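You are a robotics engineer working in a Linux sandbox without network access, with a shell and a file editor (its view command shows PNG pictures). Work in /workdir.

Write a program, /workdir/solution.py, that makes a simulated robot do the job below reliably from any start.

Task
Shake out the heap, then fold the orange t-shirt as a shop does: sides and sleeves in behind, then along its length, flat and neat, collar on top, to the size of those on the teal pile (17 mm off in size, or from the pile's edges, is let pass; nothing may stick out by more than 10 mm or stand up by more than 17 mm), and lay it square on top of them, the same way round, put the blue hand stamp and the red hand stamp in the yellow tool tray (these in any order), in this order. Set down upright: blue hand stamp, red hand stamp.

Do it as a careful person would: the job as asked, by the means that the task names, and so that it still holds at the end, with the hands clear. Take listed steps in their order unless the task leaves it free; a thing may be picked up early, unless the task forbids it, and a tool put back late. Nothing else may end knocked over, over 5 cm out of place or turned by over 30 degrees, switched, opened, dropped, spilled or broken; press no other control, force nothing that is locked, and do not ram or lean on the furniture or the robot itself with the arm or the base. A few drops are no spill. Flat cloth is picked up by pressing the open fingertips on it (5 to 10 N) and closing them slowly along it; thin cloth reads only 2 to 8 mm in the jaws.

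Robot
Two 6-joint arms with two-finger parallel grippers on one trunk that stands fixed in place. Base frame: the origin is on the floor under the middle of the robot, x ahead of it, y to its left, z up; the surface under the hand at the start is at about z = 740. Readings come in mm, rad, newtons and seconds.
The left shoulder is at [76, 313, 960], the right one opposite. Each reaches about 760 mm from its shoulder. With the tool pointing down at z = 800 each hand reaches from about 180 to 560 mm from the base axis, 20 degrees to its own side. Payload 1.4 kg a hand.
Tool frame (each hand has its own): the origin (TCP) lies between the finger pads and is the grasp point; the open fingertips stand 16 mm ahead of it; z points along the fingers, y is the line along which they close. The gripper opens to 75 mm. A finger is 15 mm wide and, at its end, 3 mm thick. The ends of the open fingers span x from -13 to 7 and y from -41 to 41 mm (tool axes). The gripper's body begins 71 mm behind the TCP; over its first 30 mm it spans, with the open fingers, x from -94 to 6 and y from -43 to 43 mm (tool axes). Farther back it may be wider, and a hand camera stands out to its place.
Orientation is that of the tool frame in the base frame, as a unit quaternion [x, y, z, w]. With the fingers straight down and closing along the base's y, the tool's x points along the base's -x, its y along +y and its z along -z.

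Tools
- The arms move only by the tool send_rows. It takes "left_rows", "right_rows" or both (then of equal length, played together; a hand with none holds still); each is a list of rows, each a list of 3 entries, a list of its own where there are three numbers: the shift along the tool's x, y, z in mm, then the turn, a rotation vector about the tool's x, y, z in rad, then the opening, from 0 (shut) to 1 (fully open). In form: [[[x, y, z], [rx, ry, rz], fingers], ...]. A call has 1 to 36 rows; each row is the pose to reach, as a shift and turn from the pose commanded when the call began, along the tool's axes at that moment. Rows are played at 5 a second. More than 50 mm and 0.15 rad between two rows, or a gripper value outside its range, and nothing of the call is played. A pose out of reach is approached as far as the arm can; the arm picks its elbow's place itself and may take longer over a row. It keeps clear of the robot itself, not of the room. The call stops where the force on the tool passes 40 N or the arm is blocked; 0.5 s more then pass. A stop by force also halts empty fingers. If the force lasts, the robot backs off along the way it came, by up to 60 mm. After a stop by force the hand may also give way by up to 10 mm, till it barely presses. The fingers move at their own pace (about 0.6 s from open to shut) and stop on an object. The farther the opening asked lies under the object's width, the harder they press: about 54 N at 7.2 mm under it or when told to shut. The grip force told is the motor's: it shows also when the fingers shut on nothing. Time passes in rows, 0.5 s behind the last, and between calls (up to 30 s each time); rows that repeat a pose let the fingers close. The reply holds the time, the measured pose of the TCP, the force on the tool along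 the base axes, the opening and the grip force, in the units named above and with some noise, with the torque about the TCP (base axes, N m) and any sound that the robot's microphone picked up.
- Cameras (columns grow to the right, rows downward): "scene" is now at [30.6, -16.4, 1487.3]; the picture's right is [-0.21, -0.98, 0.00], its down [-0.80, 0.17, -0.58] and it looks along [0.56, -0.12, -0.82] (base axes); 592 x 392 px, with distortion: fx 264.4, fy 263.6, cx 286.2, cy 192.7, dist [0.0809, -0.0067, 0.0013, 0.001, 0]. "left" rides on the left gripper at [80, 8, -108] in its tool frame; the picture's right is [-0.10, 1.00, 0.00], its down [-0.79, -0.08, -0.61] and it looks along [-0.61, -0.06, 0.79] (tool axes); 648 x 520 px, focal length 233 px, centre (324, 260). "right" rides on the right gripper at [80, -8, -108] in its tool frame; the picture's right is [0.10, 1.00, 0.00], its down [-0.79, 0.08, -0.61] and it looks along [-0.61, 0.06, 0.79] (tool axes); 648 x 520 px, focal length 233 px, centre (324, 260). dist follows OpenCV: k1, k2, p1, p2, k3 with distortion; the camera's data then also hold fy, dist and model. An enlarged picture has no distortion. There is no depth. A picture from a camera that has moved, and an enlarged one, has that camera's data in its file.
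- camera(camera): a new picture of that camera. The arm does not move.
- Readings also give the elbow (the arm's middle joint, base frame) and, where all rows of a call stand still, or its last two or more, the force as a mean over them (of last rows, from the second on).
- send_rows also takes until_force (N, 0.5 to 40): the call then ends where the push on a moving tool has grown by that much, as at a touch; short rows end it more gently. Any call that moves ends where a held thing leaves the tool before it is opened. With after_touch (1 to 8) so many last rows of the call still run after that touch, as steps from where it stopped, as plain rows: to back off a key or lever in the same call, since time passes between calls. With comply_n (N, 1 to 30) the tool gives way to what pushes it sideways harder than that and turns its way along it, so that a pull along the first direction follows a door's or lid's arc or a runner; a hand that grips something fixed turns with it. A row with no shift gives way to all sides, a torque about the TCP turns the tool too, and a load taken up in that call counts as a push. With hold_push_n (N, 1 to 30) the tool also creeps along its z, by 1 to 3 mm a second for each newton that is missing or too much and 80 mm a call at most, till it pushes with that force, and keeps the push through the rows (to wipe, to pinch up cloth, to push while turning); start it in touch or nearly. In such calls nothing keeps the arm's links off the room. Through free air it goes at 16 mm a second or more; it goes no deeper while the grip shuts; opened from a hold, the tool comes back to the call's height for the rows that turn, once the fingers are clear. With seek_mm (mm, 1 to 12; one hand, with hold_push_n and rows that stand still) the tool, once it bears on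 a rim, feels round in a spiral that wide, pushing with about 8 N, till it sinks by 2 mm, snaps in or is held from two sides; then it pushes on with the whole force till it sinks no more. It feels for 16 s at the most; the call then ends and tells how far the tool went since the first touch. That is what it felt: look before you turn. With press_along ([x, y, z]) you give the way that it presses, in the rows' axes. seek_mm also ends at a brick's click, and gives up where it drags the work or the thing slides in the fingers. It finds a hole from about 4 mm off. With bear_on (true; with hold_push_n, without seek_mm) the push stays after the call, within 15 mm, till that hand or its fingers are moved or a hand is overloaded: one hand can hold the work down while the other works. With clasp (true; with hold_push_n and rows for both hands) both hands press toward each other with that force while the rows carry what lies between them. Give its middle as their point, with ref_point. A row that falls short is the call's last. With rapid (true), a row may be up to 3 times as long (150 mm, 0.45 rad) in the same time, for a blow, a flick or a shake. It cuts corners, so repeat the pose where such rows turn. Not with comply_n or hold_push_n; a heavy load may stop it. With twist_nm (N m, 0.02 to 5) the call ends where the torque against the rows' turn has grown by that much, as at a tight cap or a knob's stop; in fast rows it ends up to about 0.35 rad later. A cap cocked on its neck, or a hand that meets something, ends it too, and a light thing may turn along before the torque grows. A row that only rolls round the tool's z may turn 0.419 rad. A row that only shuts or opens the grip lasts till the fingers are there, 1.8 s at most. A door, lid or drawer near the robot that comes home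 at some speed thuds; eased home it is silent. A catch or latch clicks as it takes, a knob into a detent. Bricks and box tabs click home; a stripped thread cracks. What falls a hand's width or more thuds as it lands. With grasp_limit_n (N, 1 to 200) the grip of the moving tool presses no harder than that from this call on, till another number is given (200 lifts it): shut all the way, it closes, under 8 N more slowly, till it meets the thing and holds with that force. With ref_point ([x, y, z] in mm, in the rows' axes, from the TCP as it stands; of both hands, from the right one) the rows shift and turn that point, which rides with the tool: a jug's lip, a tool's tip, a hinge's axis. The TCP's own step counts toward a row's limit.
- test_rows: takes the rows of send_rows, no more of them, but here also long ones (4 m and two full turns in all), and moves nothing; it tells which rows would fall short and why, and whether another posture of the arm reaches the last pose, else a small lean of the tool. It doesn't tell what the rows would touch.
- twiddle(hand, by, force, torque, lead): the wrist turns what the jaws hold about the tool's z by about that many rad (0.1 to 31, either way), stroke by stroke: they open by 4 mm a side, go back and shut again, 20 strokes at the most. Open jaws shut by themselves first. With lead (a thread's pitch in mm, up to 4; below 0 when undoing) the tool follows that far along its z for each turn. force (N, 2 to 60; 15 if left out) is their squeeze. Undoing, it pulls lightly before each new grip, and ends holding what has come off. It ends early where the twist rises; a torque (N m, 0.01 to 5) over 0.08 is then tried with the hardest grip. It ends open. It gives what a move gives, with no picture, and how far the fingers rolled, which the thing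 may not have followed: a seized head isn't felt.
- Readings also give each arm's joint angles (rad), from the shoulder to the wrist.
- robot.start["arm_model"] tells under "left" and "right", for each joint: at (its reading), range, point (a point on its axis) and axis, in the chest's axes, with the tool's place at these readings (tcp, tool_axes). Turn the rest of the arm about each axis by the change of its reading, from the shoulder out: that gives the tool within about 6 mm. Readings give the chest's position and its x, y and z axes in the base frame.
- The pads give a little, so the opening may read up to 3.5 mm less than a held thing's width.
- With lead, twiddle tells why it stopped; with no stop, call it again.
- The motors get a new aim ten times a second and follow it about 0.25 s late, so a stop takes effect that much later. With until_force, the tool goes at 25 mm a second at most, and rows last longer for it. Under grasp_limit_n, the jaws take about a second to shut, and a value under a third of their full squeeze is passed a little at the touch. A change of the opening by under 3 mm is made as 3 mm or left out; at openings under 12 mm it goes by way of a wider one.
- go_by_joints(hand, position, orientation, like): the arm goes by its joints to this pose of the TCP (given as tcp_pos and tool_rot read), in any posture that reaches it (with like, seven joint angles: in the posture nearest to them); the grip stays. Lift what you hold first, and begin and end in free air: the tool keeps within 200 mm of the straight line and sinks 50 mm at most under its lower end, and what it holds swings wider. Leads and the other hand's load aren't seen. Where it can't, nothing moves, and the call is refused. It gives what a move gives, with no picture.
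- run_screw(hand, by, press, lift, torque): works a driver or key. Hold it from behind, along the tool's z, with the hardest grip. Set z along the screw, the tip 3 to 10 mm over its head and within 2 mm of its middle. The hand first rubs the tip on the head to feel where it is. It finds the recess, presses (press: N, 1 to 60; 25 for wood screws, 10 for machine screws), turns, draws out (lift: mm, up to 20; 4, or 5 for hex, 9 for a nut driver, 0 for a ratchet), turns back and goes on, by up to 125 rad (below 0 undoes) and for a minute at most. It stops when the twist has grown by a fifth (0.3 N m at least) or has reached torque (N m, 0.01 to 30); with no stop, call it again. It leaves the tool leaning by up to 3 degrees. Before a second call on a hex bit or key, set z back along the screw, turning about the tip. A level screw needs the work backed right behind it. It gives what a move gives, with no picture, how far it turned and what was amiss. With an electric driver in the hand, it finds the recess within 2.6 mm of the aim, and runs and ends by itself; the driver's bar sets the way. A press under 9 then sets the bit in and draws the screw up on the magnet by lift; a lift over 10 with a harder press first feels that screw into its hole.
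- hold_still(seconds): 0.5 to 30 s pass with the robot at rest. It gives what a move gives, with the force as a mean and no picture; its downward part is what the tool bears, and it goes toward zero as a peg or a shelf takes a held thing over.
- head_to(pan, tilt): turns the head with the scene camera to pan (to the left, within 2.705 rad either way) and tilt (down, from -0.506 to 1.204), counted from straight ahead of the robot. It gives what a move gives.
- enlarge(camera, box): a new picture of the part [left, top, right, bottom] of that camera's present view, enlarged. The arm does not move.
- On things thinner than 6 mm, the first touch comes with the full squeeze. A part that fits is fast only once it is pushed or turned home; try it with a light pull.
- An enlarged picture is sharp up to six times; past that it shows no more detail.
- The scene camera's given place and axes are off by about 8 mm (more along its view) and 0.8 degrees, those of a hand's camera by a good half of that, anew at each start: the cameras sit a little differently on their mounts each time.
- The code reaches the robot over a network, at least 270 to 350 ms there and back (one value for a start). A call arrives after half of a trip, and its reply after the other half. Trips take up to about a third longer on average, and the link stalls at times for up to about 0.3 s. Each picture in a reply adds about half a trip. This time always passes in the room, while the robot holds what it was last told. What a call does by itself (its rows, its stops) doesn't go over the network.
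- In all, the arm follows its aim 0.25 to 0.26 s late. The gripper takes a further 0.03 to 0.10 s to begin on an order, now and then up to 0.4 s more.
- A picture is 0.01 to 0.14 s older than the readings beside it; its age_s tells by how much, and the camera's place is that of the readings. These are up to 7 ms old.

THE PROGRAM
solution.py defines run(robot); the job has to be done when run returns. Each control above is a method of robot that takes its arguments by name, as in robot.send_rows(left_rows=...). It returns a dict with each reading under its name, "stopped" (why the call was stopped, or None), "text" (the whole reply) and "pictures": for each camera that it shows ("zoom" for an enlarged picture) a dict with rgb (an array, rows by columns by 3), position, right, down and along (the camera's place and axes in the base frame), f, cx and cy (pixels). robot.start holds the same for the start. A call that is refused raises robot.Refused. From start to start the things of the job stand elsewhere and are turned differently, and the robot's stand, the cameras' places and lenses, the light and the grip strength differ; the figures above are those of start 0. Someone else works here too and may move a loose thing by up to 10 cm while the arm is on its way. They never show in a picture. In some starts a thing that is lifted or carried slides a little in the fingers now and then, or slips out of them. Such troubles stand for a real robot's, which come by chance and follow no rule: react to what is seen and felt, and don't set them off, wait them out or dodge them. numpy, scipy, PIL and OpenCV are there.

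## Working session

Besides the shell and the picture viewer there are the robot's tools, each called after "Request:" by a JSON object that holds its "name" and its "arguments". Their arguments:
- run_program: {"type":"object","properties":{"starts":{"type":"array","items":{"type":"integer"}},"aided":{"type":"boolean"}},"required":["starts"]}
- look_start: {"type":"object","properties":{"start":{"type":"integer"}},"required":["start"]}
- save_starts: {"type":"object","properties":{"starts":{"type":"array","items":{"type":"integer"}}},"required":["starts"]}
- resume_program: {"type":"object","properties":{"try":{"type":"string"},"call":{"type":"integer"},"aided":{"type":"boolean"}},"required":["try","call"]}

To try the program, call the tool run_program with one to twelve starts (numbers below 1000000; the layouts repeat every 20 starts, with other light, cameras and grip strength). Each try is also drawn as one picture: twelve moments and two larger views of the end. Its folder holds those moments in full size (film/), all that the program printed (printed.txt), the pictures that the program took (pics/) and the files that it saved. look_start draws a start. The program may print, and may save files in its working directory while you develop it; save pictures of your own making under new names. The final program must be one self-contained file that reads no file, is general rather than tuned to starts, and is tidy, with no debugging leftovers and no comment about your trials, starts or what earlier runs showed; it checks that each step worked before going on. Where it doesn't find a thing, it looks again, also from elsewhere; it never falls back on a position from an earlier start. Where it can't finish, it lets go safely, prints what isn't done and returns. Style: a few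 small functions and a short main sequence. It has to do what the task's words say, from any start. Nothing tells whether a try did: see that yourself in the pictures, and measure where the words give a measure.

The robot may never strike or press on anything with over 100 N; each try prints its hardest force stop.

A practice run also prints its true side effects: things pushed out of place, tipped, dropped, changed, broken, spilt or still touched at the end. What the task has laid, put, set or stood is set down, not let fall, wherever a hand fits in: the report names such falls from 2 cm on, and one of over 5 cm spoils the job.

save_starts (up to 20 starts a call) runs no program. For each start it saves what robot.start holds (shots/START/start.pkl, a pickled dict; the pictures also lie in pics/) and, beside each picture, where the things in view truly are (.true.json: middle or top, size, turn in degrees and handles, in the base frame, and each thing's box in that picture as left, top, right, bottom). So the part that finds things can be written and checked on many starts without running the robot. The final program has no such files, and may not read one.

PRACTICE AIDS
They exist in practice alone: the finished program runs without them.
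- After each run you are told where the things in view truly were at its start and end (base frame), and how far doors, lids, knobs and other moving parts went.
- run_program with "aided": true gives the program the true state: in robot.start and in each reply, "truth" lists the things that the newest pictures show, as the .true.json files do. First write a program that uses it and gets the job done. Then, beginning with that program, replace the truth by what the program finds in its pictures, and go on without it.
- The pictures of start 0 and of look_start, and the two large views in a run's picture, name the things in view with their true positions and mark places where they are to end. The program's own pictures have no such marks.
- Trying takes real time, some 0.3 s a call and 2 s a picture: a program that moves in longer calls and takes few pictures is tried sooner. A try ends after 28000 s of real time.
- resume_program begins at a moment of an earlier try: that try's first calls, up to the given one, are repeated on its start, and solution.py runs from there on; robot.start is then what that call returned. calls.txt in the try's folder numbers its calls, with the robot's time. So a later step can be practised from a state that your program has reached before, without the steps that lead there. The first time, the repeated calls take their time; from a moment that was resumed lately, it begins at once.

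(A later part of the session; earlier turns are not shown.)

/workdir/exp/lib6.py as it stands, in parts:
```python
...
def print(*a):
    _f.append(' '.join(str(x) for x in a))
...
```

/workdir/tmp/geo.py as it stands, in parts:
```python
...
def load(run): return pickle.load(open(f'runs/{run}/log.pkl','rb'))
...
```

```bash
cd /workdir; sed -n 285,325p runs/013_start18/solution.py; echo ------021; grep -n "^def main" -B12 -A200 runs/021_start18/solution.py | cut -c1-400; echo -----035;  grep -n "^def main" -A200 runs/035_start18/solution.py
```

```text
    O={h:pinch_options(h,xy,d,side) for h,(xy,d) in T.items()}
    if len(T)==1: return {h:O[h][0][1] for h in T}
    best=min(((l[0]+r[0]+0.05*max(0,15-arms_clear((A(*T['left'][0],745),l[2]),(A(*T['right'][0],745),r[2]))),i,j) for i,l in enumerate(O['left']) for j,r in enumerate(O['right'])))
    print('   pinch cost',round(best[0],2))
    return {'left':O['left'][best[1]][1],'right':O['right'][best[2]][1]}
def stiff(h,p): return 70000/((np.asarray(p)[:2]-BASE[h][:2])**2).sum()
def grab(b,T,gap=36,z=741,dbg=False,side=0.0,force=5.0):
    R=pinch_rots(T,side)
    Z={h:z+drop(reach(h,A(*T[h][0],z),R[h]),gap) for h in T}
    b.go({h:P(A(*T[h][0],Z[h]+110),R[h],gap) for h in T},{h:P(A(*T[h][0],Z[h]+10)) for h in T},{'n':1})
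    E={h:b.err(h)[:2]*0.8 for h in T}
    b.go({**{h:P(A(*(T[h][0]-E[h]),Z[h]-min(28,2+force/stiff(h,T[h][0])))) for h in T},'n':2},{'n':2})
    for k in range(2):
        F={h:b.last.get(h+'_mean force',b.last[h+'_wrist_force'])[2] for h in T}
        more={h:P(b.cmd[h][0]-[0,0,min(12,(force-F[h])/stiff(h,T[h][0]))]) for h in T if F[h]<force-1.8}
        if not more: break
        b.go(more,{'n':2})
    if dbg: cam(b,*T)
    b.go({h:P(g=0) for h in T},{'n':1})
    b.go({**{h:P(A(*T[h][0],Z[h]+45)) for h in T},'n':2})
    return R
def stretch(b,x,y,z,w,most):
    while w<most:
        w+=30; b.go(pair(x,y,w,z,yaw=None),{'n':1})
        lag=b.err('right')[1]-b.err('left')[1]
        if lag>17: return w-lag+10
    return w
def shake(b,x,y,w,z,kind):
    if kind==0: return
    legs=[]
    for i in range(3):
        if kind==1: legs+=[pair(x,y,w,z+70,yaw=None,step=140),pair(x,y,w,z-50,yaw=None,step=140)]
        else: legs+=[pair(x+60,y,w,z,yaw=None,step=140),pair(x-60,y,w,z,yaw=None,step=140)]
    b.go(*legs,pair(x,y,w,z,yaw=None,step=140),{'n':3},rapid=True)
def hem(b,far_left=None):
    t=b.shirt(); C=np.array(t['own_corners'])[:2,:2]; mid=A(*t['centre'][:2])
    C=C[np.argsort(-C[:,0 if far_left else 1])]; T={}
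    e=unit(C[0]-C[1]); n=A(e[1],-e[0]); n*=np.sign(n@(C.mean(0)-mid))
    for h,c in zip(SIDE,C): T[h]=(c-9*SIDE[h]*e-9*n,unit(SIDE[h]*e+0.3*n))
    return T
def main(b):
------021
338-    p,r=b.cmd[h]
339-    b.go({h:P(g=28)},{h:P(p+[*(d*stroke),6]),'n':3},{h:P(p+[*(d*stroke),110],R[h])})
340-def start_aside(b):
341-    for h in SIDE: b.want[h]=aside(h)[1]
342-def unlift(p,xy,z0,z1):
343-    c=p['position']; return c[:2]+(xy-c[:2])*(c[2]-z1)/(c[2]-z0)
344-def strip(v,O,e,z=751):
345-    n=A(-e[1],e[0]); o=unlift(v.p,v.outline,743,z)+OFF-O; return o@e,o@n
346-def width(U,V,u0,u1):
347-    s=V[(U>u0)&(U<u1)]; m=(s.max()+s.min())/2; return np.median(s[s>m]),np.median(s[s<m])
348-def length(U,V,v0,v1):
349-    s=U[(V>v0)&(V<v1)]; m=(s.max()+s.min())/2; return np.median(s[s>m]),np.median(s[s<m])
350:def main(b):
351-    W=300; tn=0.1; Y=lambda x:-55+(x-230)*tn; HO={'left':A(0,-8),'right':A(0,0)}
352-    for h in SIDE: b.want[h]=down(-SIDE[h]*0.2)
353-    def at(x,z,**k): return pair(x,Y(x),W,z,turn=tn,yaw=None,**k)
354-    b.go(pair(400,-50,W,1240,turn=tn,yaw=None),{'n':2},at(210,1200,step=100),at(325,1060,step=110),at(610,810,step=110),at(648,758),rapid=True)
355-    see(b); e=A(np.cos(tn),np.sin(tn)); n=A(-e[1],e[0]); H=A(648,Y(648))
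356-    for h in SIDE:
357-        s=SIDE[h]; q=lambda u,v,z:P(A(*(H+u*e+s*v*n+HO[h]),z))
358-        b.go({h:q(-4,125,790)},{h:q(-8,75,800)},{h:q(-3,34,765)},{h:q(-2,24,752)},{'n':1})
359-        b.go({h:P(g=30)},{h:q(4,14,790),'n':2},{h:q(-30,20,880)},{h:aside(h)})
360-    v=see(b)
361-    t=b.shirt(); C=np.array(t['own_corners'])[:,:2]; N=A(*t['neck'][:2]); e=unit(H-N); n=A(-e[1],e[0]); O=N-18*e
362-    tips=C[2:][np.argsort(-C[2:,1])]
363-    for h,c in zip(SIDE,tips):
364-        s=SIDE[h]; p=c-s*9*n+HO[h]
365-        flip(b,h,p,s*n,O+100*e-s*n*24+HO[h],80,end=12,stroke=20,gap=30)
366-        b.go({h:aside(h)})
367-    v=see(b); print('frame',O,e)
368-    U,V=strip(v,O,e); L,R=width(U,V,380,410); L2,R2=width(U,V,60,160); print(L,R,L2,R2)
369-    S0={'left':(length(U,V,L-35,L-10)[0]-12,L-13),'right':(length(U,V,R+10,R+35)[0]-12,R+13)}; print(S0)
370-    T={h:(O+u*e+w*n+HO[h],SIDE[h]*n+0.4*e) for h,(u,w) in S0.items()}
371-    Q=grab(b,T,gap=34,lift=0,z=742,side=0.08,dbg=True)
372-    legs=[]; m=(L2+R2)/2; hw=(L-R)/2-13
373-    for u,z,k in ((.02,785,.1),(.12,840,.4),(.3,875,.7),(.5,870,1),(.7,830,1),(.87,785,1),(1,764,1)):
374-        legs.append({h:P(A(*(T[h][0]+(O+32*e+m*n+SIDE[h]*hw*n+HO[h]-T[h][0])*u+SIDE[h]*n*(4+14*k)),z),down(tn-SIDE[h]*(0.4+1.0*k),(0.3-0.2*u,-0.4*k*SIDE[h]))) for h in SIDE})
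375-    b.go(*legs,{'n':1})
376-    b.go({h:P(g=28) for h in SIDE},{**{h:P(b.cmd[h][0]+[-16,0,8],down(tn-SIDE[h]*1.4,(0.0,-0.4*SIDE[h]))) for h in SIDE},'n':3},{h:P(b.cmd[h][0]+[-10,SIDE[h]*16,120]) for h in SIDE},{h:aside(h) for h in SIDE}); v=see(b,z=755)
-----035
419:def main(b):
420-    start_aside(b); tn=0.09; O=A(229,-52); e=A(np.cos(tn),np.sin(tn)); n=A(-e[1],e[0])
421-    transfer(b,O,e,n,tn,gap=70,tl=0.2,v=60,land=388)
```

```bash
cd /workdir; echo ----011; grep -n "^def main" -B25 -A200 runs/011_start0/solution.py | cut -c1-400; cat tmp/sheet.py tmp/hc.py tmp/batch.sh tmp/last.sh tmp/dry.py; ls runs/011_start0 runs/013_start18 runs/013_start18/pics
```

```text
----011
248-    b.go({h:P(A(*T[h][0],Z[h]+110),R[h],gap) for h in T},{h:P(A(*T[h][0],Z[h]+10)) for h in T},{'n':1})
249-    E={h:b.err(h)[:2]*0.8 for h in T}
250-    b.go({**{h:P(A(*(T[h][0]-E[h]),Z[h]-press)) for h in T},'n':2},{'n':1})
251-    if dbg: cam(b,*T)
252-    b.go({h:P(g=0) for h in T},{'n':1})
253-    return R
254-def pair(x,y,w,z,turn=0.0,yaw=0.0,**k):
255-    e=A(-np.sin(turn),np.cos(turn),0)
256-    return {**{h:P(A(x,y,z)+SIDE[h]*w/2*e,None if yaw is None else down(turn/2-SIDE[h]*yaw)) for h in SIDE},**k}
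257-def up(b,dz,hands=SIDE): return {h:P(b.cmd[h][0]+[0,0,dz]) for h in hands}
258-def let_go(b,away=(0,0),hands=SIDE):
259-    b.go({h:P(g=40) for h in hands},{**{h:P(b.cmd[h][0]+[*away,40]) for h in hands},'n':2},{h:P(b.cmd[h][0]+[*away,130]) for h in hands},{h:aside(h) for h in hands})
260-def shake(b,x,y,w,z,kind):
261-    if kind==0: return
262-    legs=[]
263-    for i in range(3):
264-        if kind==1: legs+=[pair(x,y,w,z+70,yaw=None,step=140),pair(x,y,w,z-50,yaw=None,step=140)]
265-        else: legs+=[pair(x+60,y,w,z,yaw=None,step=140),pair(x-60,y,w,z,yaw=None,step=140)]
266-    b.go(*legs,pair(x,y,w,z,yaw=None,step=140),{'n':3},rapid=True)
267-def hem(b,far_left=None):
268-    t=b.shirt(); C=np.array(t['own_corners'])[:2,:2]; mid=A(*t['centre'][:2])
269-    C=C[np.argsort(-C[:,0 if far_left else 1])]; T={}
270-    e=unit(C[0]-C[1]); n=A(e[1],-e[0]); n*=np.sign(n@(C.mean(0)-mid))
271-    for h,c in zip(SIDE,C): T[h]=(c-9*SIDE[h]*e-9*n,unit(SIDE[h]*e+0.5*n))
272-    return T
273:def main(b):
274-    i=b.id; yc=-130 if i==4 else -80
275-    b.call('head_to',pan=0,tilt=1.05)
276-    t=b.shirt(); C=np.array(t['own_corners'])[2:,:2]; mid=A(*t['centre'][:2])
277-    T={h:(c-10*unit(c-mid),unit(c-mid)) for h,c in zip(SIDE,C)}
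278-    b.go({'right':P(A(260,-330,960))})
279-    grab(b,T,dbg=True)
280-    b.go(up(b,100),pair(400,yc,330,1170,yaw=0.3),{'n':1})
281-    for w in (400,430,460): b.go(pair(400,yc,w,1170,yaw=None),{'n':2})
282-    W=430; b.go(pair(400,yc,W,1170,yaw=None))
283-    shake(b,400,yc,W,1170,i%3); pr(b); zoom(b)
284-    if i%2: b.go(pair(620,yc,W,1130,yaw=None),pair(560,yc,W,1040,yaw=None),pair(330,yc,W,830,yaw=None),pair(270,yc,W,770,yaw=0.7))
285-    else: b.go(pair(330,yc,W,1130,yaw=None),{'n':2},pair(620,yc,W,1130,yaw=None,step=140),pair(480,yc,W,920,yaw=None,step=130),pair(330,yc,W,830,yaw=None,step=90),pair(270,yc,W,770,yaw=0.7),rapid=True)
286-    let_go(b); see(b)
287-    grab(b,hem(b),dbg=True)
288-    W=265
289-    b.go(up(b,60),pair(430,-110,W,1100,yaw=0.2),{'n':1}); pr(b); zoom(b)
290-    b.go(pair(410,-150,W,1050,turn=0.9,yaw=0.2),pair(410,-110,W,900,turn=1.35,yaw=0.3),pair(410,0,W,790,turn=1.57,yaw=0.4),pair(410,30,W,765,turn=1.57,yaw=0.4))
291-    let_go(b); see(b)
292-    grab(b,hem(b,True),dbg=True)
293-    yc+=40
294-    b.go(up(b,60),pair(400,0,W,1000,turn=-1.0,yaw=0.2),pair(330,yc,W,1250,yaw=0.2),{'n':1})
295-    shake(b,330,yc,W,1250,1+i%2); pr(b); zoom(b)
296-    k=i%4
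297-    if k==0: b.go(pair(230,yc,W,1240,yaw=None),{'n':2},pair(300,yc,W,1150,yaw=None),pair(680,yc,W,790,yaw=None),pair(700,yc,W,765,yaw=None))
298-    if k==1: b.go(pair(230,yc,W,1230,yaw=None),{'n':3},pair(340,yc,W,1150,yaw=None,step=140),pair(660,yc,W,830,yaw=None,step=120),pair(700,yc,W,765,yaw=None),rapid=True)
299-    if k==2: b.go(pair(230,yc,W,1240,yaw=None),{'n':2},pair(230,yc,W,1140,yaw=None),pair(600,yc,W,800,yaw=None),pair(700,yc,W,765,yaw=None))
300-    if k==3: b.go(pair(400,yc,W,1240,yaw=None),{'n':2},pair(220,yc,W,1200,yaw=None,step=100),pair(360,yc,W,1060,yaw=None,step=110),pair(660,yc,W,810,yaw=None,step=110),pair(700,yc,W,765,yaw=None),rapid=True)
301-    let_go(b,(15,0)); see(b)
import sys, cv2, numpy as np, glob
def sheet(files,out,cols=3,w=592,labels=None):
    ims=[]
    for i,f in enumerate(files):
        im=cv2.imread(f) if isinstance(f,str) else f
        im=cv2.resize(im,(w,int(im.shape[0]*w/im.shape[1])),interpolation=cv2.INTER_AREA if im.shape[1]>w else cv2.INTER_CUBIC)
        lab=labels[i] if labels else (f.replace('runs/','').replace('/pics','').replace('.png','') if isinstance(f,str) else str(i))
        cv2.putText(im,lab,(4,14),0,0.45,(0,0,0),3); cv2.putText(im,lab,(4,14),0,0.45,(0,255,255),1)
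        ims.append(im)
    rows=[]
    for r in range(0,len(ims),cols):
        row=ims[r:r+cols]; H=max(i.shape[0] for i in row)
        row=[np.vstack([i,np.zeros((H-i.shape[0],w,3),np.uint8)]) for i in row]
        row+=[np.zeros((H,w,3),np.uint8)]*(cols-len(row))
        rows.append(np.hstack(row))
    cv2.imwrite(out,np.vstack(rows))
if __name__=='__main__':
    sheet(sys.argv[3:],'tmp/s.png',int(sys.argv[1]),int(sys.argv[2]))
"""hc.py SIZE files: hand pictures cropped round the fingertips, others round the cloth -> tmp/o.png"""
import sys,cv2,numpy as np
out=[];S=int(sys.argv[1])
for f in sys.argv[2:]:
    im=cv2.imread(f)
    if f.endswith(('left.png','right.png')): x,y,w,h=(200 if 'left' in f else 220),90,240,240; s=260
    else:
        b,g,r=[im[...,i].astype(float)+4 for i in range(3)]
        m=((np.log(r/g)>0.3)&(np.log(r/g)>np.log(g/b))&(np.log(r/g)<0.9)&(r>50)).astype(np.uint8)
        n,lab,st,_=cv2.connectedComponentsWithStats(cv2.morphologyEx(m,cv2.MORPH_OPEN,np.ones((3,3))))
        x,y,w,h=st[1+st[1:,4].argmax(),:4] if n>1 else (0,0,*im.shape[1::-1]); s=max(w,h)*1.25
    M=np.array([[S/s,0,S/2-(x+w/2)*S/s],[0,S/s,S/2-(y+h/2)*S/s]])
    c=cv2.warpAffine(im,M,(S,S),flags=cv2.INTER_CUBIC); cv2.putText(c,f.split('/')[1][:13]+' '+f.split('/')[-1][:7],(2,12),0,.4,(0,255,255),1); out.append(c)
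k=max(1,1600//S)
while len(out)>k and len(out)%k: out.append(out[0]*0)
cv2.imwrite('tmp/o.png',np.vstack([np.hstack(out[i:i+k]) for i in range(0,len(out),k)]))
# usage: batch.sh RUN COLS WIDTH [last n see pictures]
date; for r in $(ls -d runs/$1_* | sort -V); do echo $r $(grep -E "out of reach|stopped|Error|leant" $r/log.txt | grep -v raise | cut -c1-170); done
N=${4:-3}; python3 tmp/sheet.py $2 $3 $(for r in $(ls -d runs/$1_* | sort -V); do f=($(ls $r/see*.png 2>/dev/null | tail -$N)); while [ ${#f[@]} -lt $N ]; do f=($r/pics/000_scene.png ${f[@]}); done; echo ${f[@]}; done)
R=$(ls -d runs/*|tail -1); date; cut -c1-200 $R/log.txt | ${FILT:-cat}; python3 tmp/sheet.py ${1:-5} ${2:-320} $(ls $R/pics/*left.png $R/pics/*right.png 2>/dev/null| grep -v /000_ | sort) $(ls $R/see*.png 2>/dev/null)
"""dry run of solution.py against a kinematic stand-in: checks row limits, reach, plate"""
import sys, pickle, numpy as np, builtins, os
sys.path.insert(0,'/workdir'); os.chdir('/tmp')
import solution as S
from scipy.spatial.transform import Rotation as Rot
class Fake:
    Refused=Exception
    def __init__(s,n):
        s.start=pickle.load(open(f'/workdir/shots/{n}/start.pkl','rb')); s.o=dict(s.start); s.t=0; s.calls=0
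        s.o['text']=''; s.o['stopped']=None; s.truths=[]
    def out(s):
        s.calls+=1; o=dict(s.o); o['time']=round(s.t,1); o['truth']=s.truth; return o
    def send_rows(s,rapid=False,**k):
        path={h:[(np.array(s.o[h+'_tcp_pos'])+Rot.from_quat(s.o[h+'_tool_rot']).apply(S.TIP),Rot.from_quat(s.o[h+'_tool_rot']))]*37 for h in S.SIDE}
        for h in S.SIDE:
            rows=k.get(h+'_rows')
            if not rows: continue
            p=np.array(s.o[h+'_tcp_pos']); r=Rot.from_quat(s.o[h+'_tool_rot']); a=np.zeros(3); w=Rot.identity(); f=3 if rapid else 1
            for i,(d,v,g) in enumerate(rows):
                d=np.array(d); v=Rot.from_rotvec(v)
                if np.linalg.norm(d-a)>50*f or (w.inv()*v).magnitude()>0.15*f: builtins.print('ROW TOO LONG',h,i,np.linalg.norm(d-a),(w.inv()*v).magnitude())
                a,w=d,v; q=p+r.apply(d); R=r*v; tip=q+R.apply(S.TIP)
                path[h][i]=(tip,R); n=i+1
                c=S.plate_clear(tip,R); cz=(q+R.apply([80,0,-108]))[2]
                if c<0 or cz<770 or S.margin(h,tip,R)<0: builtins.print('call',s.calls+1,h,'row',i,tip.round(0),'plate',round(c),'cam z',round(cz),'margin',round(S.margin(h,tip,R),2))
            s.o[h+'_tcp_pos']=q.tolist(); s.o[h+'_tool_rot']=R.as_quat().tolist(); s.o[h+'_finger_gap']=max(g*75,2.5)
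        cl=[S.arms_clear(path['left'][i],path['right'][i]) for i in range(n)]
        if min(cl)<0: i=int(np.argmin(cl)); builtins.print('call',s.calls+1,'row',i,'ARMS',round(min(cl)),path['left'][i][0].round(0),path['right'][i][0].round(0))
        s.o['left_mean force']=s.o['right_mean force']=[0,0,5]
        s.t+=0.9+0.2*n; return s.out()
    def __getattr__(s,n): return lambda **k: s.out()
runs/011_start0:
calls.txt
film
film.png
log.pkl
log.txt
pics
printed.txt
see017.png
solution.py

runs/013_start18:
calls.txt
film
film.png
log.pkl
log.txt
pics
printed.txt
see017.png
see031.png
solution.py

runs/013_start18/pics:
000_left.json
000_left.png
000_right.json
000_right.png
000_scene.json
000_scene.png
006_left.json
006_left.png
007_right.json
007_right.png
017_scene.json
017_scene.png
018_zoom.json
018_zoom.png
022_zoom.json
022_zoom.png
026_left.json
026_left.png
027_right.json
027_right.png
036_zoom.json
036_zoom.png
040_zoom.json
040_zoom.png
```

```bash
cd /workdir; python3 tmp/sheet.py 5 380 $(for i in 0 1 2 3 4 5 6 7 8 9 10 11 12 13 14 15 16 17 18 19; do echo shots/$i/pics/000_scene.png; done) ; ls shots/0 shots/0/pics; cat shots/0/pics/000_scene.true.json | head -c 3500
```

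```text
shots/0:
pics
start.pkl

shots/0/pics:
000_left.json
000_left.png
000_left.true.json
000_right.json
000_right.png
000_right.true.json
000_scene.json
000_scene.png
000_scene.true.json
{"time_s": 0.0, "things": [{"name": "orange t-shirt", "centre": [316.0, -252.0, 772.0], "corners": [[265.0, -353.0, 744.0], [433.0, -204.0, 748.0], [360.0, -154.0, 742.0], [216.0, -323.0, 744.0]], "top_z": 851.0, "own_corners": [[320.0, -331.0, 741.0], [311.0, -259.0, 741.0], [414.0, -203.0, 741.0], [239.0, -307.0, 741.0]], "lies_open": 0.2, "neck": [338.0, -168.0, 745.0], "box": [303, 214, 377, 274]}, {"name": "blue hand stamp", "centre": [534.0, 236.0, 771.0], "size": [34.0, 34.0, 45.0], "yaw": -99.0, "tilt": 0, "foot_top_z": [749.0, 794.0], "box": [163, 204, 177, 218]}, {"name": "tray", "top": [601.0, 341.0, 753.0], "size": [124.0, 164.0], "yaw": -99.0}, {"name": "red hand stamp", "centre": [623.0, 223.0, 771.0], "size": [34.0, 34.0, 45.0], "yaw": -99.0, "tilt": 0, "foot_top_z": [749.0, 794.0], "box": [169, 181, 182, 194]}, {"name": "folded teal t-shirt", "centre": [311.0, 330.0, 780.0], "size": [189.0, 229.0, 21.0], "yaw": -91.0, "tilt": 0, "foot_top_z": [770.0, 790.0], "box": [77, 245, 167, 345]}, {"name": "folded teal t-shirt", "centre": [305.0, 336.0, 759.0], "size": [189.0, 229.0, 21.0], "yaw": -93.0, "tilt": 0, "foot_top_z": [749.0, 770.0], "box": [78, 255, 170, 349]}, {"name": "shirt pile ware board", "centre": [308.0, 333.0, 744.0], "size": [230.0, 260.0, 9.0], "yaw": -92.0, "tilt": 0, "foot_top_z": [740.0, 749.0], "box": [65, 240, 180, 363]}]}
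```

View /workdir/tmp/s.png

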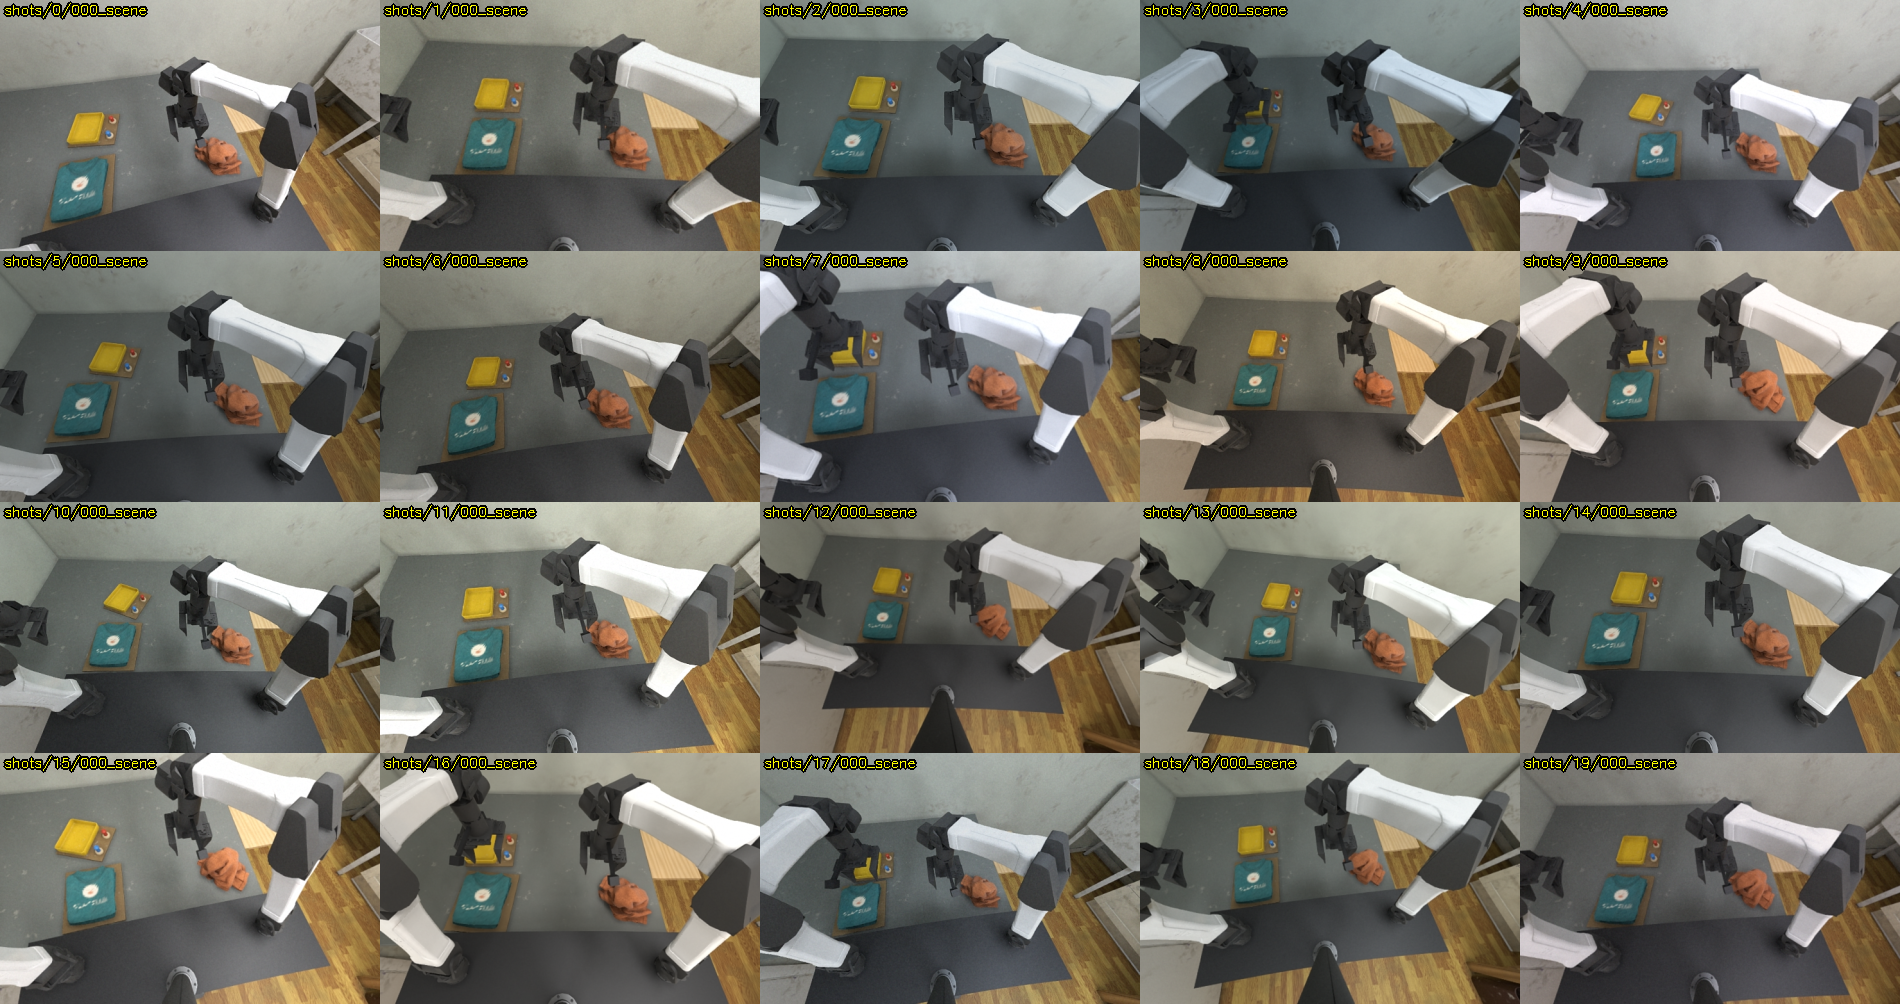

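```bash
cd /workdir; ls runs/011_*/see* runs/013_*/see*; python3 tmp/sheet.py 6 315 $(ls runs/011_*/see* runs/013_*/see*)
```

```text
runs/011_start0/see017.png
runs/011_start1/see018.png
runs/011_start1/see028.png
runs/011_start2/see018.png
runs/011_start2/see028.png
runs/011_start3/see017.png
runs/011_start3/see027.png
runs/011_start4/see018.png
runs/011_start4/see028.png
runs/011_start5/see018.png
runs/011_start5/see028.png
runs/011_start6/see017.png
runs/011_start6/see027.png
runs/011_start7/see018.png
runs/011_start7/see028.png
runs/011_start9/see017.png
runs/013_start0/see019.png
runs/013_start1/see017.png
runs/013_start1/see027.png
runs/013_start1/see041.png
runs/013_start12/see017.png
runs/013_start12/see031.png
runs/013_start15/see017.png
runs/013_start15/see031.png
runs/013_start18/see017.png
runs/013_start18/see031.png
runs/013_start2/see017.png
runs/013_start2/see027.png
runs/013_start2/see042.png
runs/013_start3/see017.png
runs/013_start3/see027.png
runs/013_start3/see041.png
runs/013_start9/see017.png
runs/013_start9/see031.png
```

View /workdir/tmp/s.png

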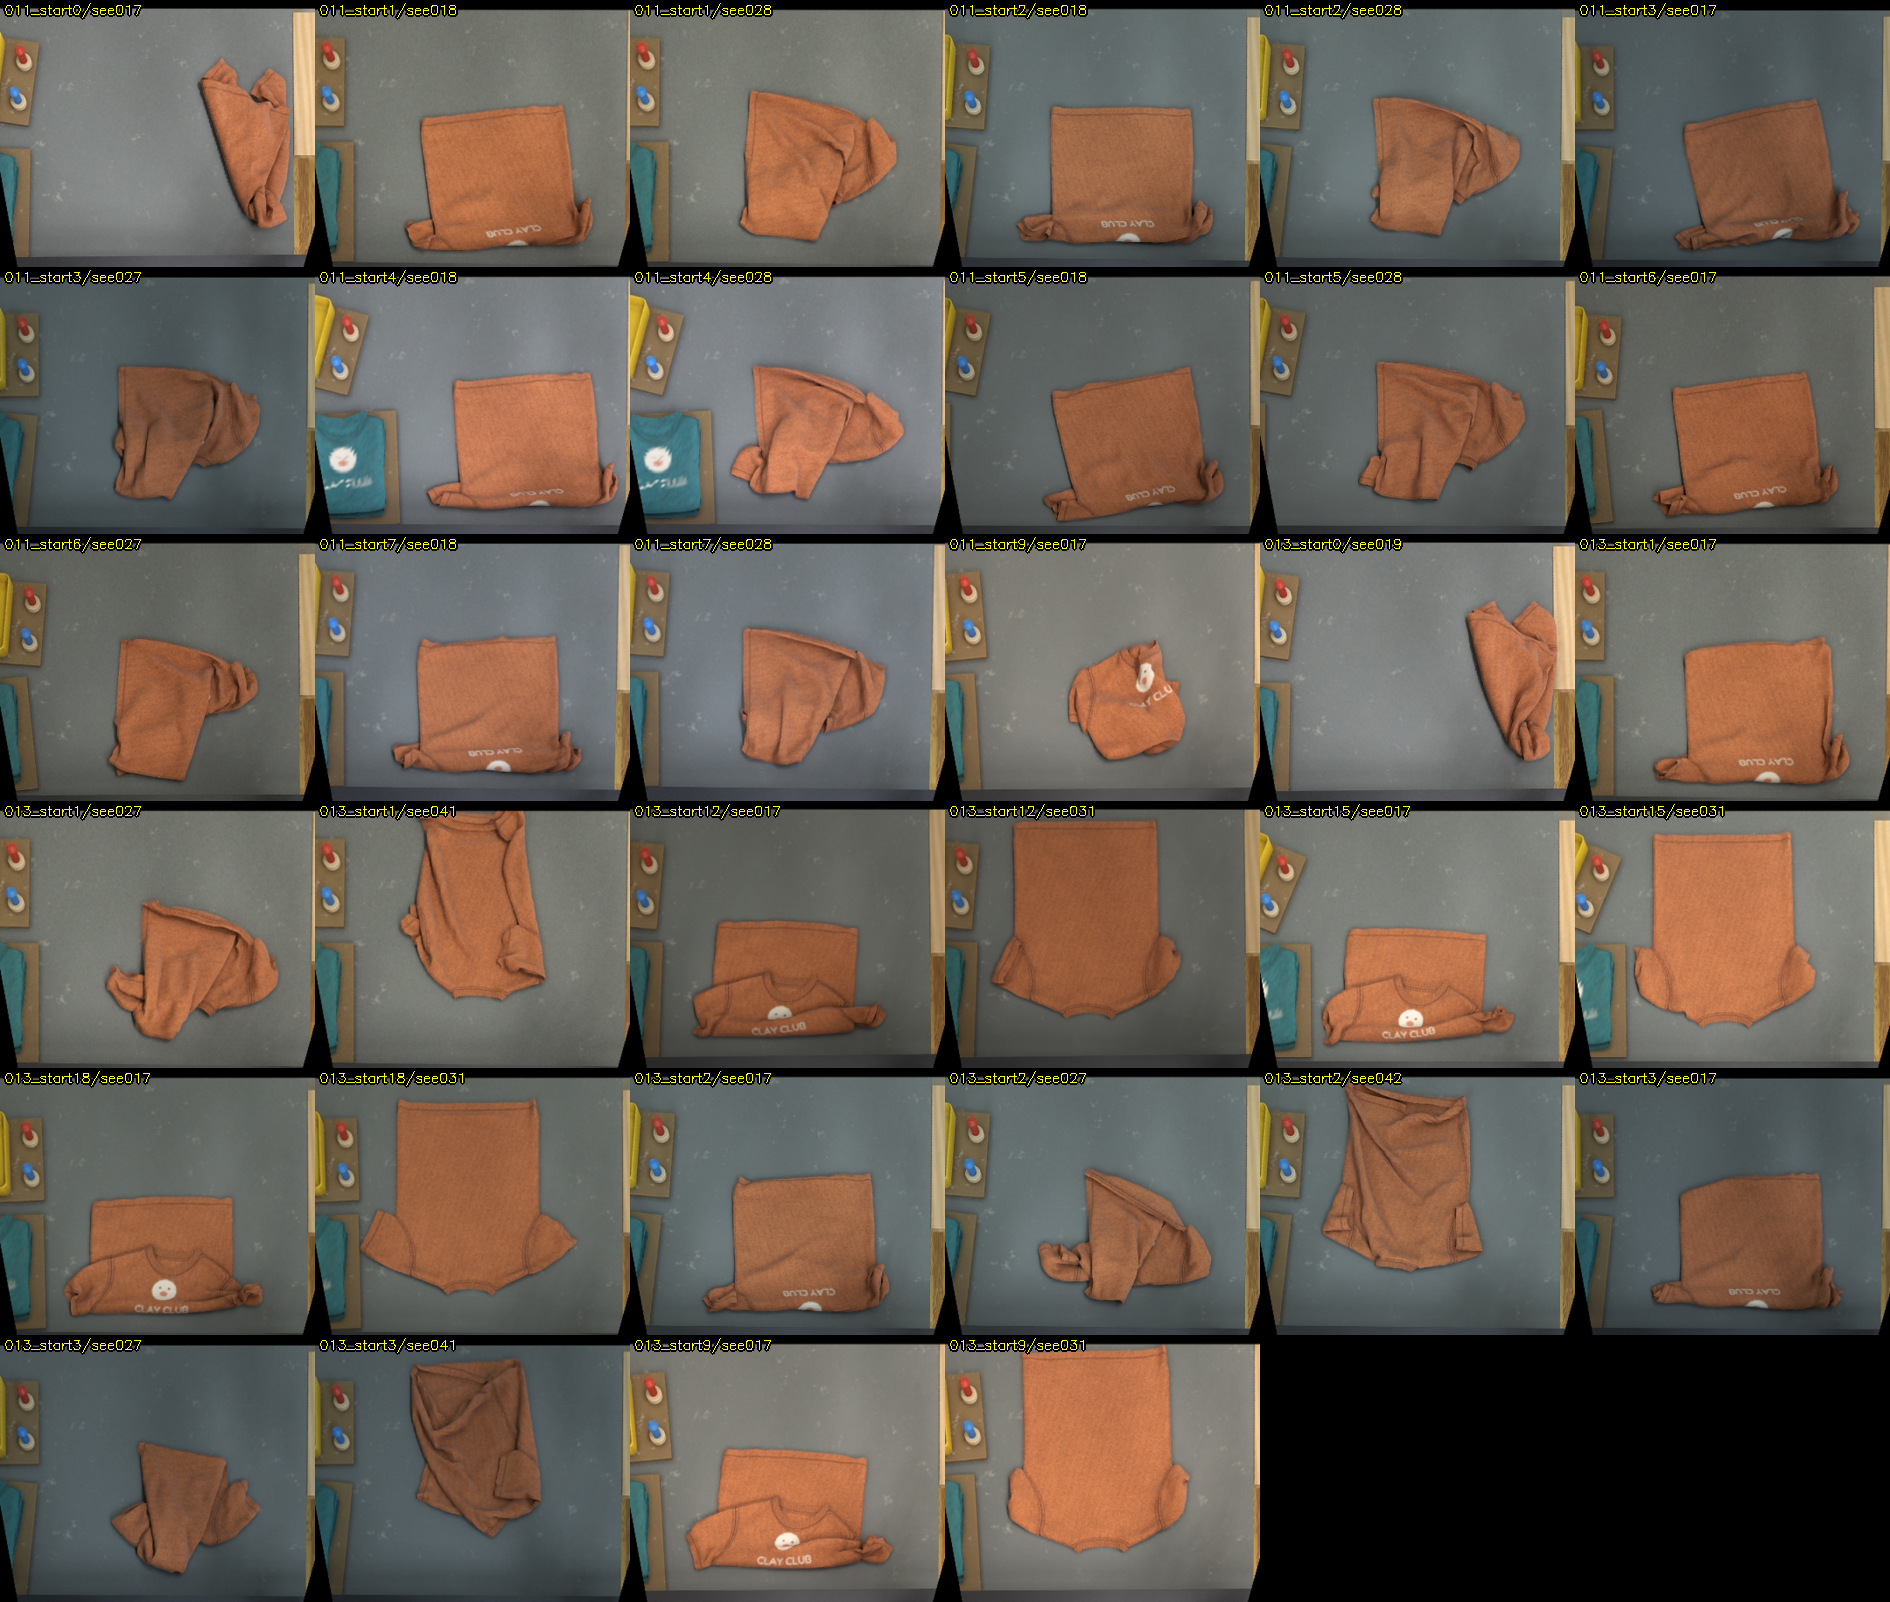

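```bash
cd /workdir; cut -c1-260 runs/035_start18/log.txt | head -40; python3 - <<'E'
import pickle
L=pickle.load(open('runs/035_start18/log.pkl','rb'))
for n,o in L[3:5]: print(n,list(o.keys())); print(o['text'])
E
python3 tmp/sheet.py 4 470 $(ls runs/035_start18/pics/*.png | grep -v /000_) shots/3/pics/000_left.png shots/7/pics/000_left.png shots/7/pics/000_right.png
```

```text
[1] send_rows real 6.1s t=145.4 
    left cmd [281.   6. 779.] z [ 0.2 -0.5 -0.9] err [ 1.5 -0.5  5.6] F [0.8 0.3 1.6] gap 70.0 0.0
    right cmd [ 292. -105.  779.] z [ 0.1  0.5 -0.9] err [ 6.2 -3.3  7.5] F [0.9 0.3 0.6] gap 69.8 0.0
[2] send_rows real 7.1s t=146.7 
    left cmd [280.   7. 758.] z [ 0.2 -0.5 -0.9] err [0.8 1.4 4.5] F [-0.2 -0.2  0.6] gap 70.0 0.0
    right cmd [ 287. -103.  756.] z [ 0.1  0.5 -0.9] err [ 6.3 -3.7  5.9] F [-0.2 -0.4  1.2] gap 69.8 0.0
[3] send_rows real 24.9s t=149.3 
    left cmd [280.   7. 758.] z [ 0.2 -0.5 -0.9] err [ 0.8  0.6 -3.2] F [-0.3  1.3  5.1] gap 70.0 0.0
time: 149.3 | left_tcp_pos: [277.1, 16.2, 767.5] | left_tool_rot: [0.641, 0.721, -0.094, 0
[5] send_rows real 77.0s t=158.5 
    left cmd [280.   7. 758.] z [ 0.2 -0.5 -0.9] err [ 6.3 -6.5 -3.6] F [-0.6  1.1  4.3] gap 6.8 44.1
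[7] send_rows real 26.9s t=161.7 
    right cmd [ 287. -103.  756.] z [ 0.1  0.5 -0.9] err [ 5.9 -3.3 -5.1] F [-0.5 -1.7  5.4] gap 69.8 0.1
time: 161.7 | left_tcp_pos: [282.3, 9.4, 766.8] | left_tool_rot: [0.639, 0.714, -0.096, 0.
[9] send_rows real 28.8s t=165.9 
    right cmd [ 287. -103.  756.] z [ 0.1  0.5 -0.9] err [13.2  2.8 -6.6] F [-0.8 -1.   4.7] gap 6.8 46.0
[11] send_rows real 25.0s t=169.7 
    left cmd [ 413.   13. 1040.] z [ 0.  -0.5 -0.9] err [ 3.4 -2.5 -0.7] F [-3.8  1.6 -2.7] gap 6.6 42.4
    right cmd [ 420. -113. 1040.] z [ 0.   0.5 -0.9] err [ 3.7 -1.8  1.4] F [2.  0.5 0.2] gap 6.8 45.5
   truth [[417, 14, 1046], [421, -99, 1049], [440, -11, 979], [419, -85, 968]] [408.0, -48.0, 1035.0] 0.09 1070.0
[14] send_rows real 32.7s t=175.2 
    left cmd [209. 373. 975.] z [ 0.2 -0.3 -0.9] err [-0.1 -2.2  1.8] F [-0.5 -0.5  0.6] gap 6.4 42.2
    right cmd [215. 247. 975.] z [ 0.   0.6 -0.8] err [13.  -1.3  9.2] F [ 0.  -0.9 -0.3] gap 6.8 45.7
   truth [[206, 371, 985], [227, 260, 985], [233, 351, 913], [214, 283, 895]] [207.0, 309.0, 974.0] 0.08 1006.0
[16] send_rows real 28.0s t=179.2 
    left cmd [385. 373. 800.] z [-0.4 -0.4 -0.8] err [-10.6  -3.4   6.9] F [-3.  -1.4  3. ] gap 6.4 41.5
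    right cmd [391. 247. 800.] z [-0.3  0.8 -0.5] err [ 1.3  2.  21.4] F [-3.2 -2.1  3.3] gap 6.8 46.5
[20] send_rows real 43.9s t=193.2 
    left cmd [ 300.  520. 1000.] z [ 0.  0. -1.] err [-3.6 -0.  -9.5] F [-0.6 -0.8 -1.5] gap 25.6 0.1
    right cmd [ 305. -400.  965.] z [ 0.3 -0.1 -1. ] err [-1.  -1.4 -1.5] F [ 2.8 -1.   1.1] gap 75.0 0.1
   truth [[412, 380, 807], [426, 274, 800], [336, 346, 795], [322, 282, 807]] [426.0, 326.0, 804.0] 0.26 833.0
{'name': 'orange t-shirt', 'centre': [325.0, 311.0, 803.0], 'corners': [[256.0, 208.0, 812.0], [443.0, 232.0, 782.0], [415.0, 413.0, 799.0], [221.0, 395.0, 805.0]], 'top_z': 833.0, 'own_corners': [[412.0, 380.0, 807.0], [426.0, 274.0, 800.0], [336.0, 346.0, 79
[22] send_rows real 1.1s t=195.8 
    left cmd [360. 314. 980.] z [ 0.  0. -1.] err [-7.7  2.1 -1.7] F [-1.1 -0.2 -1.4] gap 74.4 0.1
camera ['stopped', 'text', 'taken', 'truth', 'pictures']
taken
send_rows ['stopped', 'text', 'time', 'left_tcp_pos', 'left_tool_rot', 'left_wrist_force', 'left_mean force', 'left_ft_torque', 'left_finger_gap', 'left_finger_force', 'left_joint angles', 'left_elbow', 'right_tcp_pos', 'right_tool_rot', 'right_wrist_force', 'right_mean force', 'right_ft_torque', 'right_finger_gap', 'right_finger_force', 'right_joint angles', 'right_elbow', "left joints allow a turn about the tool's z of", 'chest position', 'chest axes', 'head pan, tilt', 'truth', 'pictures', 'cmd']
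time: 158.5
left_tcp_pos: [282.3, 9.5, 766.7]
left_tool_rot: [0.639, 0.714, -0.097, 0.268]
left_wrist_force: [-1.1, 1.7, 4.4]
left_mean force: [-0.61, 1.1, 4.32]
left_ft_torque: [0.02, 0.02, 0.02]
left_finger_gap: 6.8
left_finger_force: 44.1
left_joint angles: [0.942, 0.422, 0.0, 2.375, -0.229, 1.497, -0.497]
left_elbow: [135.3, 195.9, 1200.9]
right_tcp_pos: [290.2, -116.3, 774.1]
right_tool_rot: [0.707, -0.656, -0.113, -0.24]
right_wrist_force: [-0.5, -0.6, 1.7]
right_mean force: [0.06, -0.32, 1.03]
right_ft_torque: [-0.01, 0.01, 0.05]
right_finger_gap: 69.8
right_finger_force: 0.1
right_joint angles: [0.616, 0.218, 0.0, 2.597, -0.117, 1.258, -0.958]
right_elbow: [122.7, -255.0, 1218.0]
left joints allow a turn about the tool's z of: [0.873, -0.873]
chest position: [-0.0, -0.1, 959.9]
chest axes: [[1.0, 0.0, 0.0], [0.0, 1.0, 0.0], [0.0, 0.0, 1.0]]
head pan, tilt: [0.002, 1.052]
```

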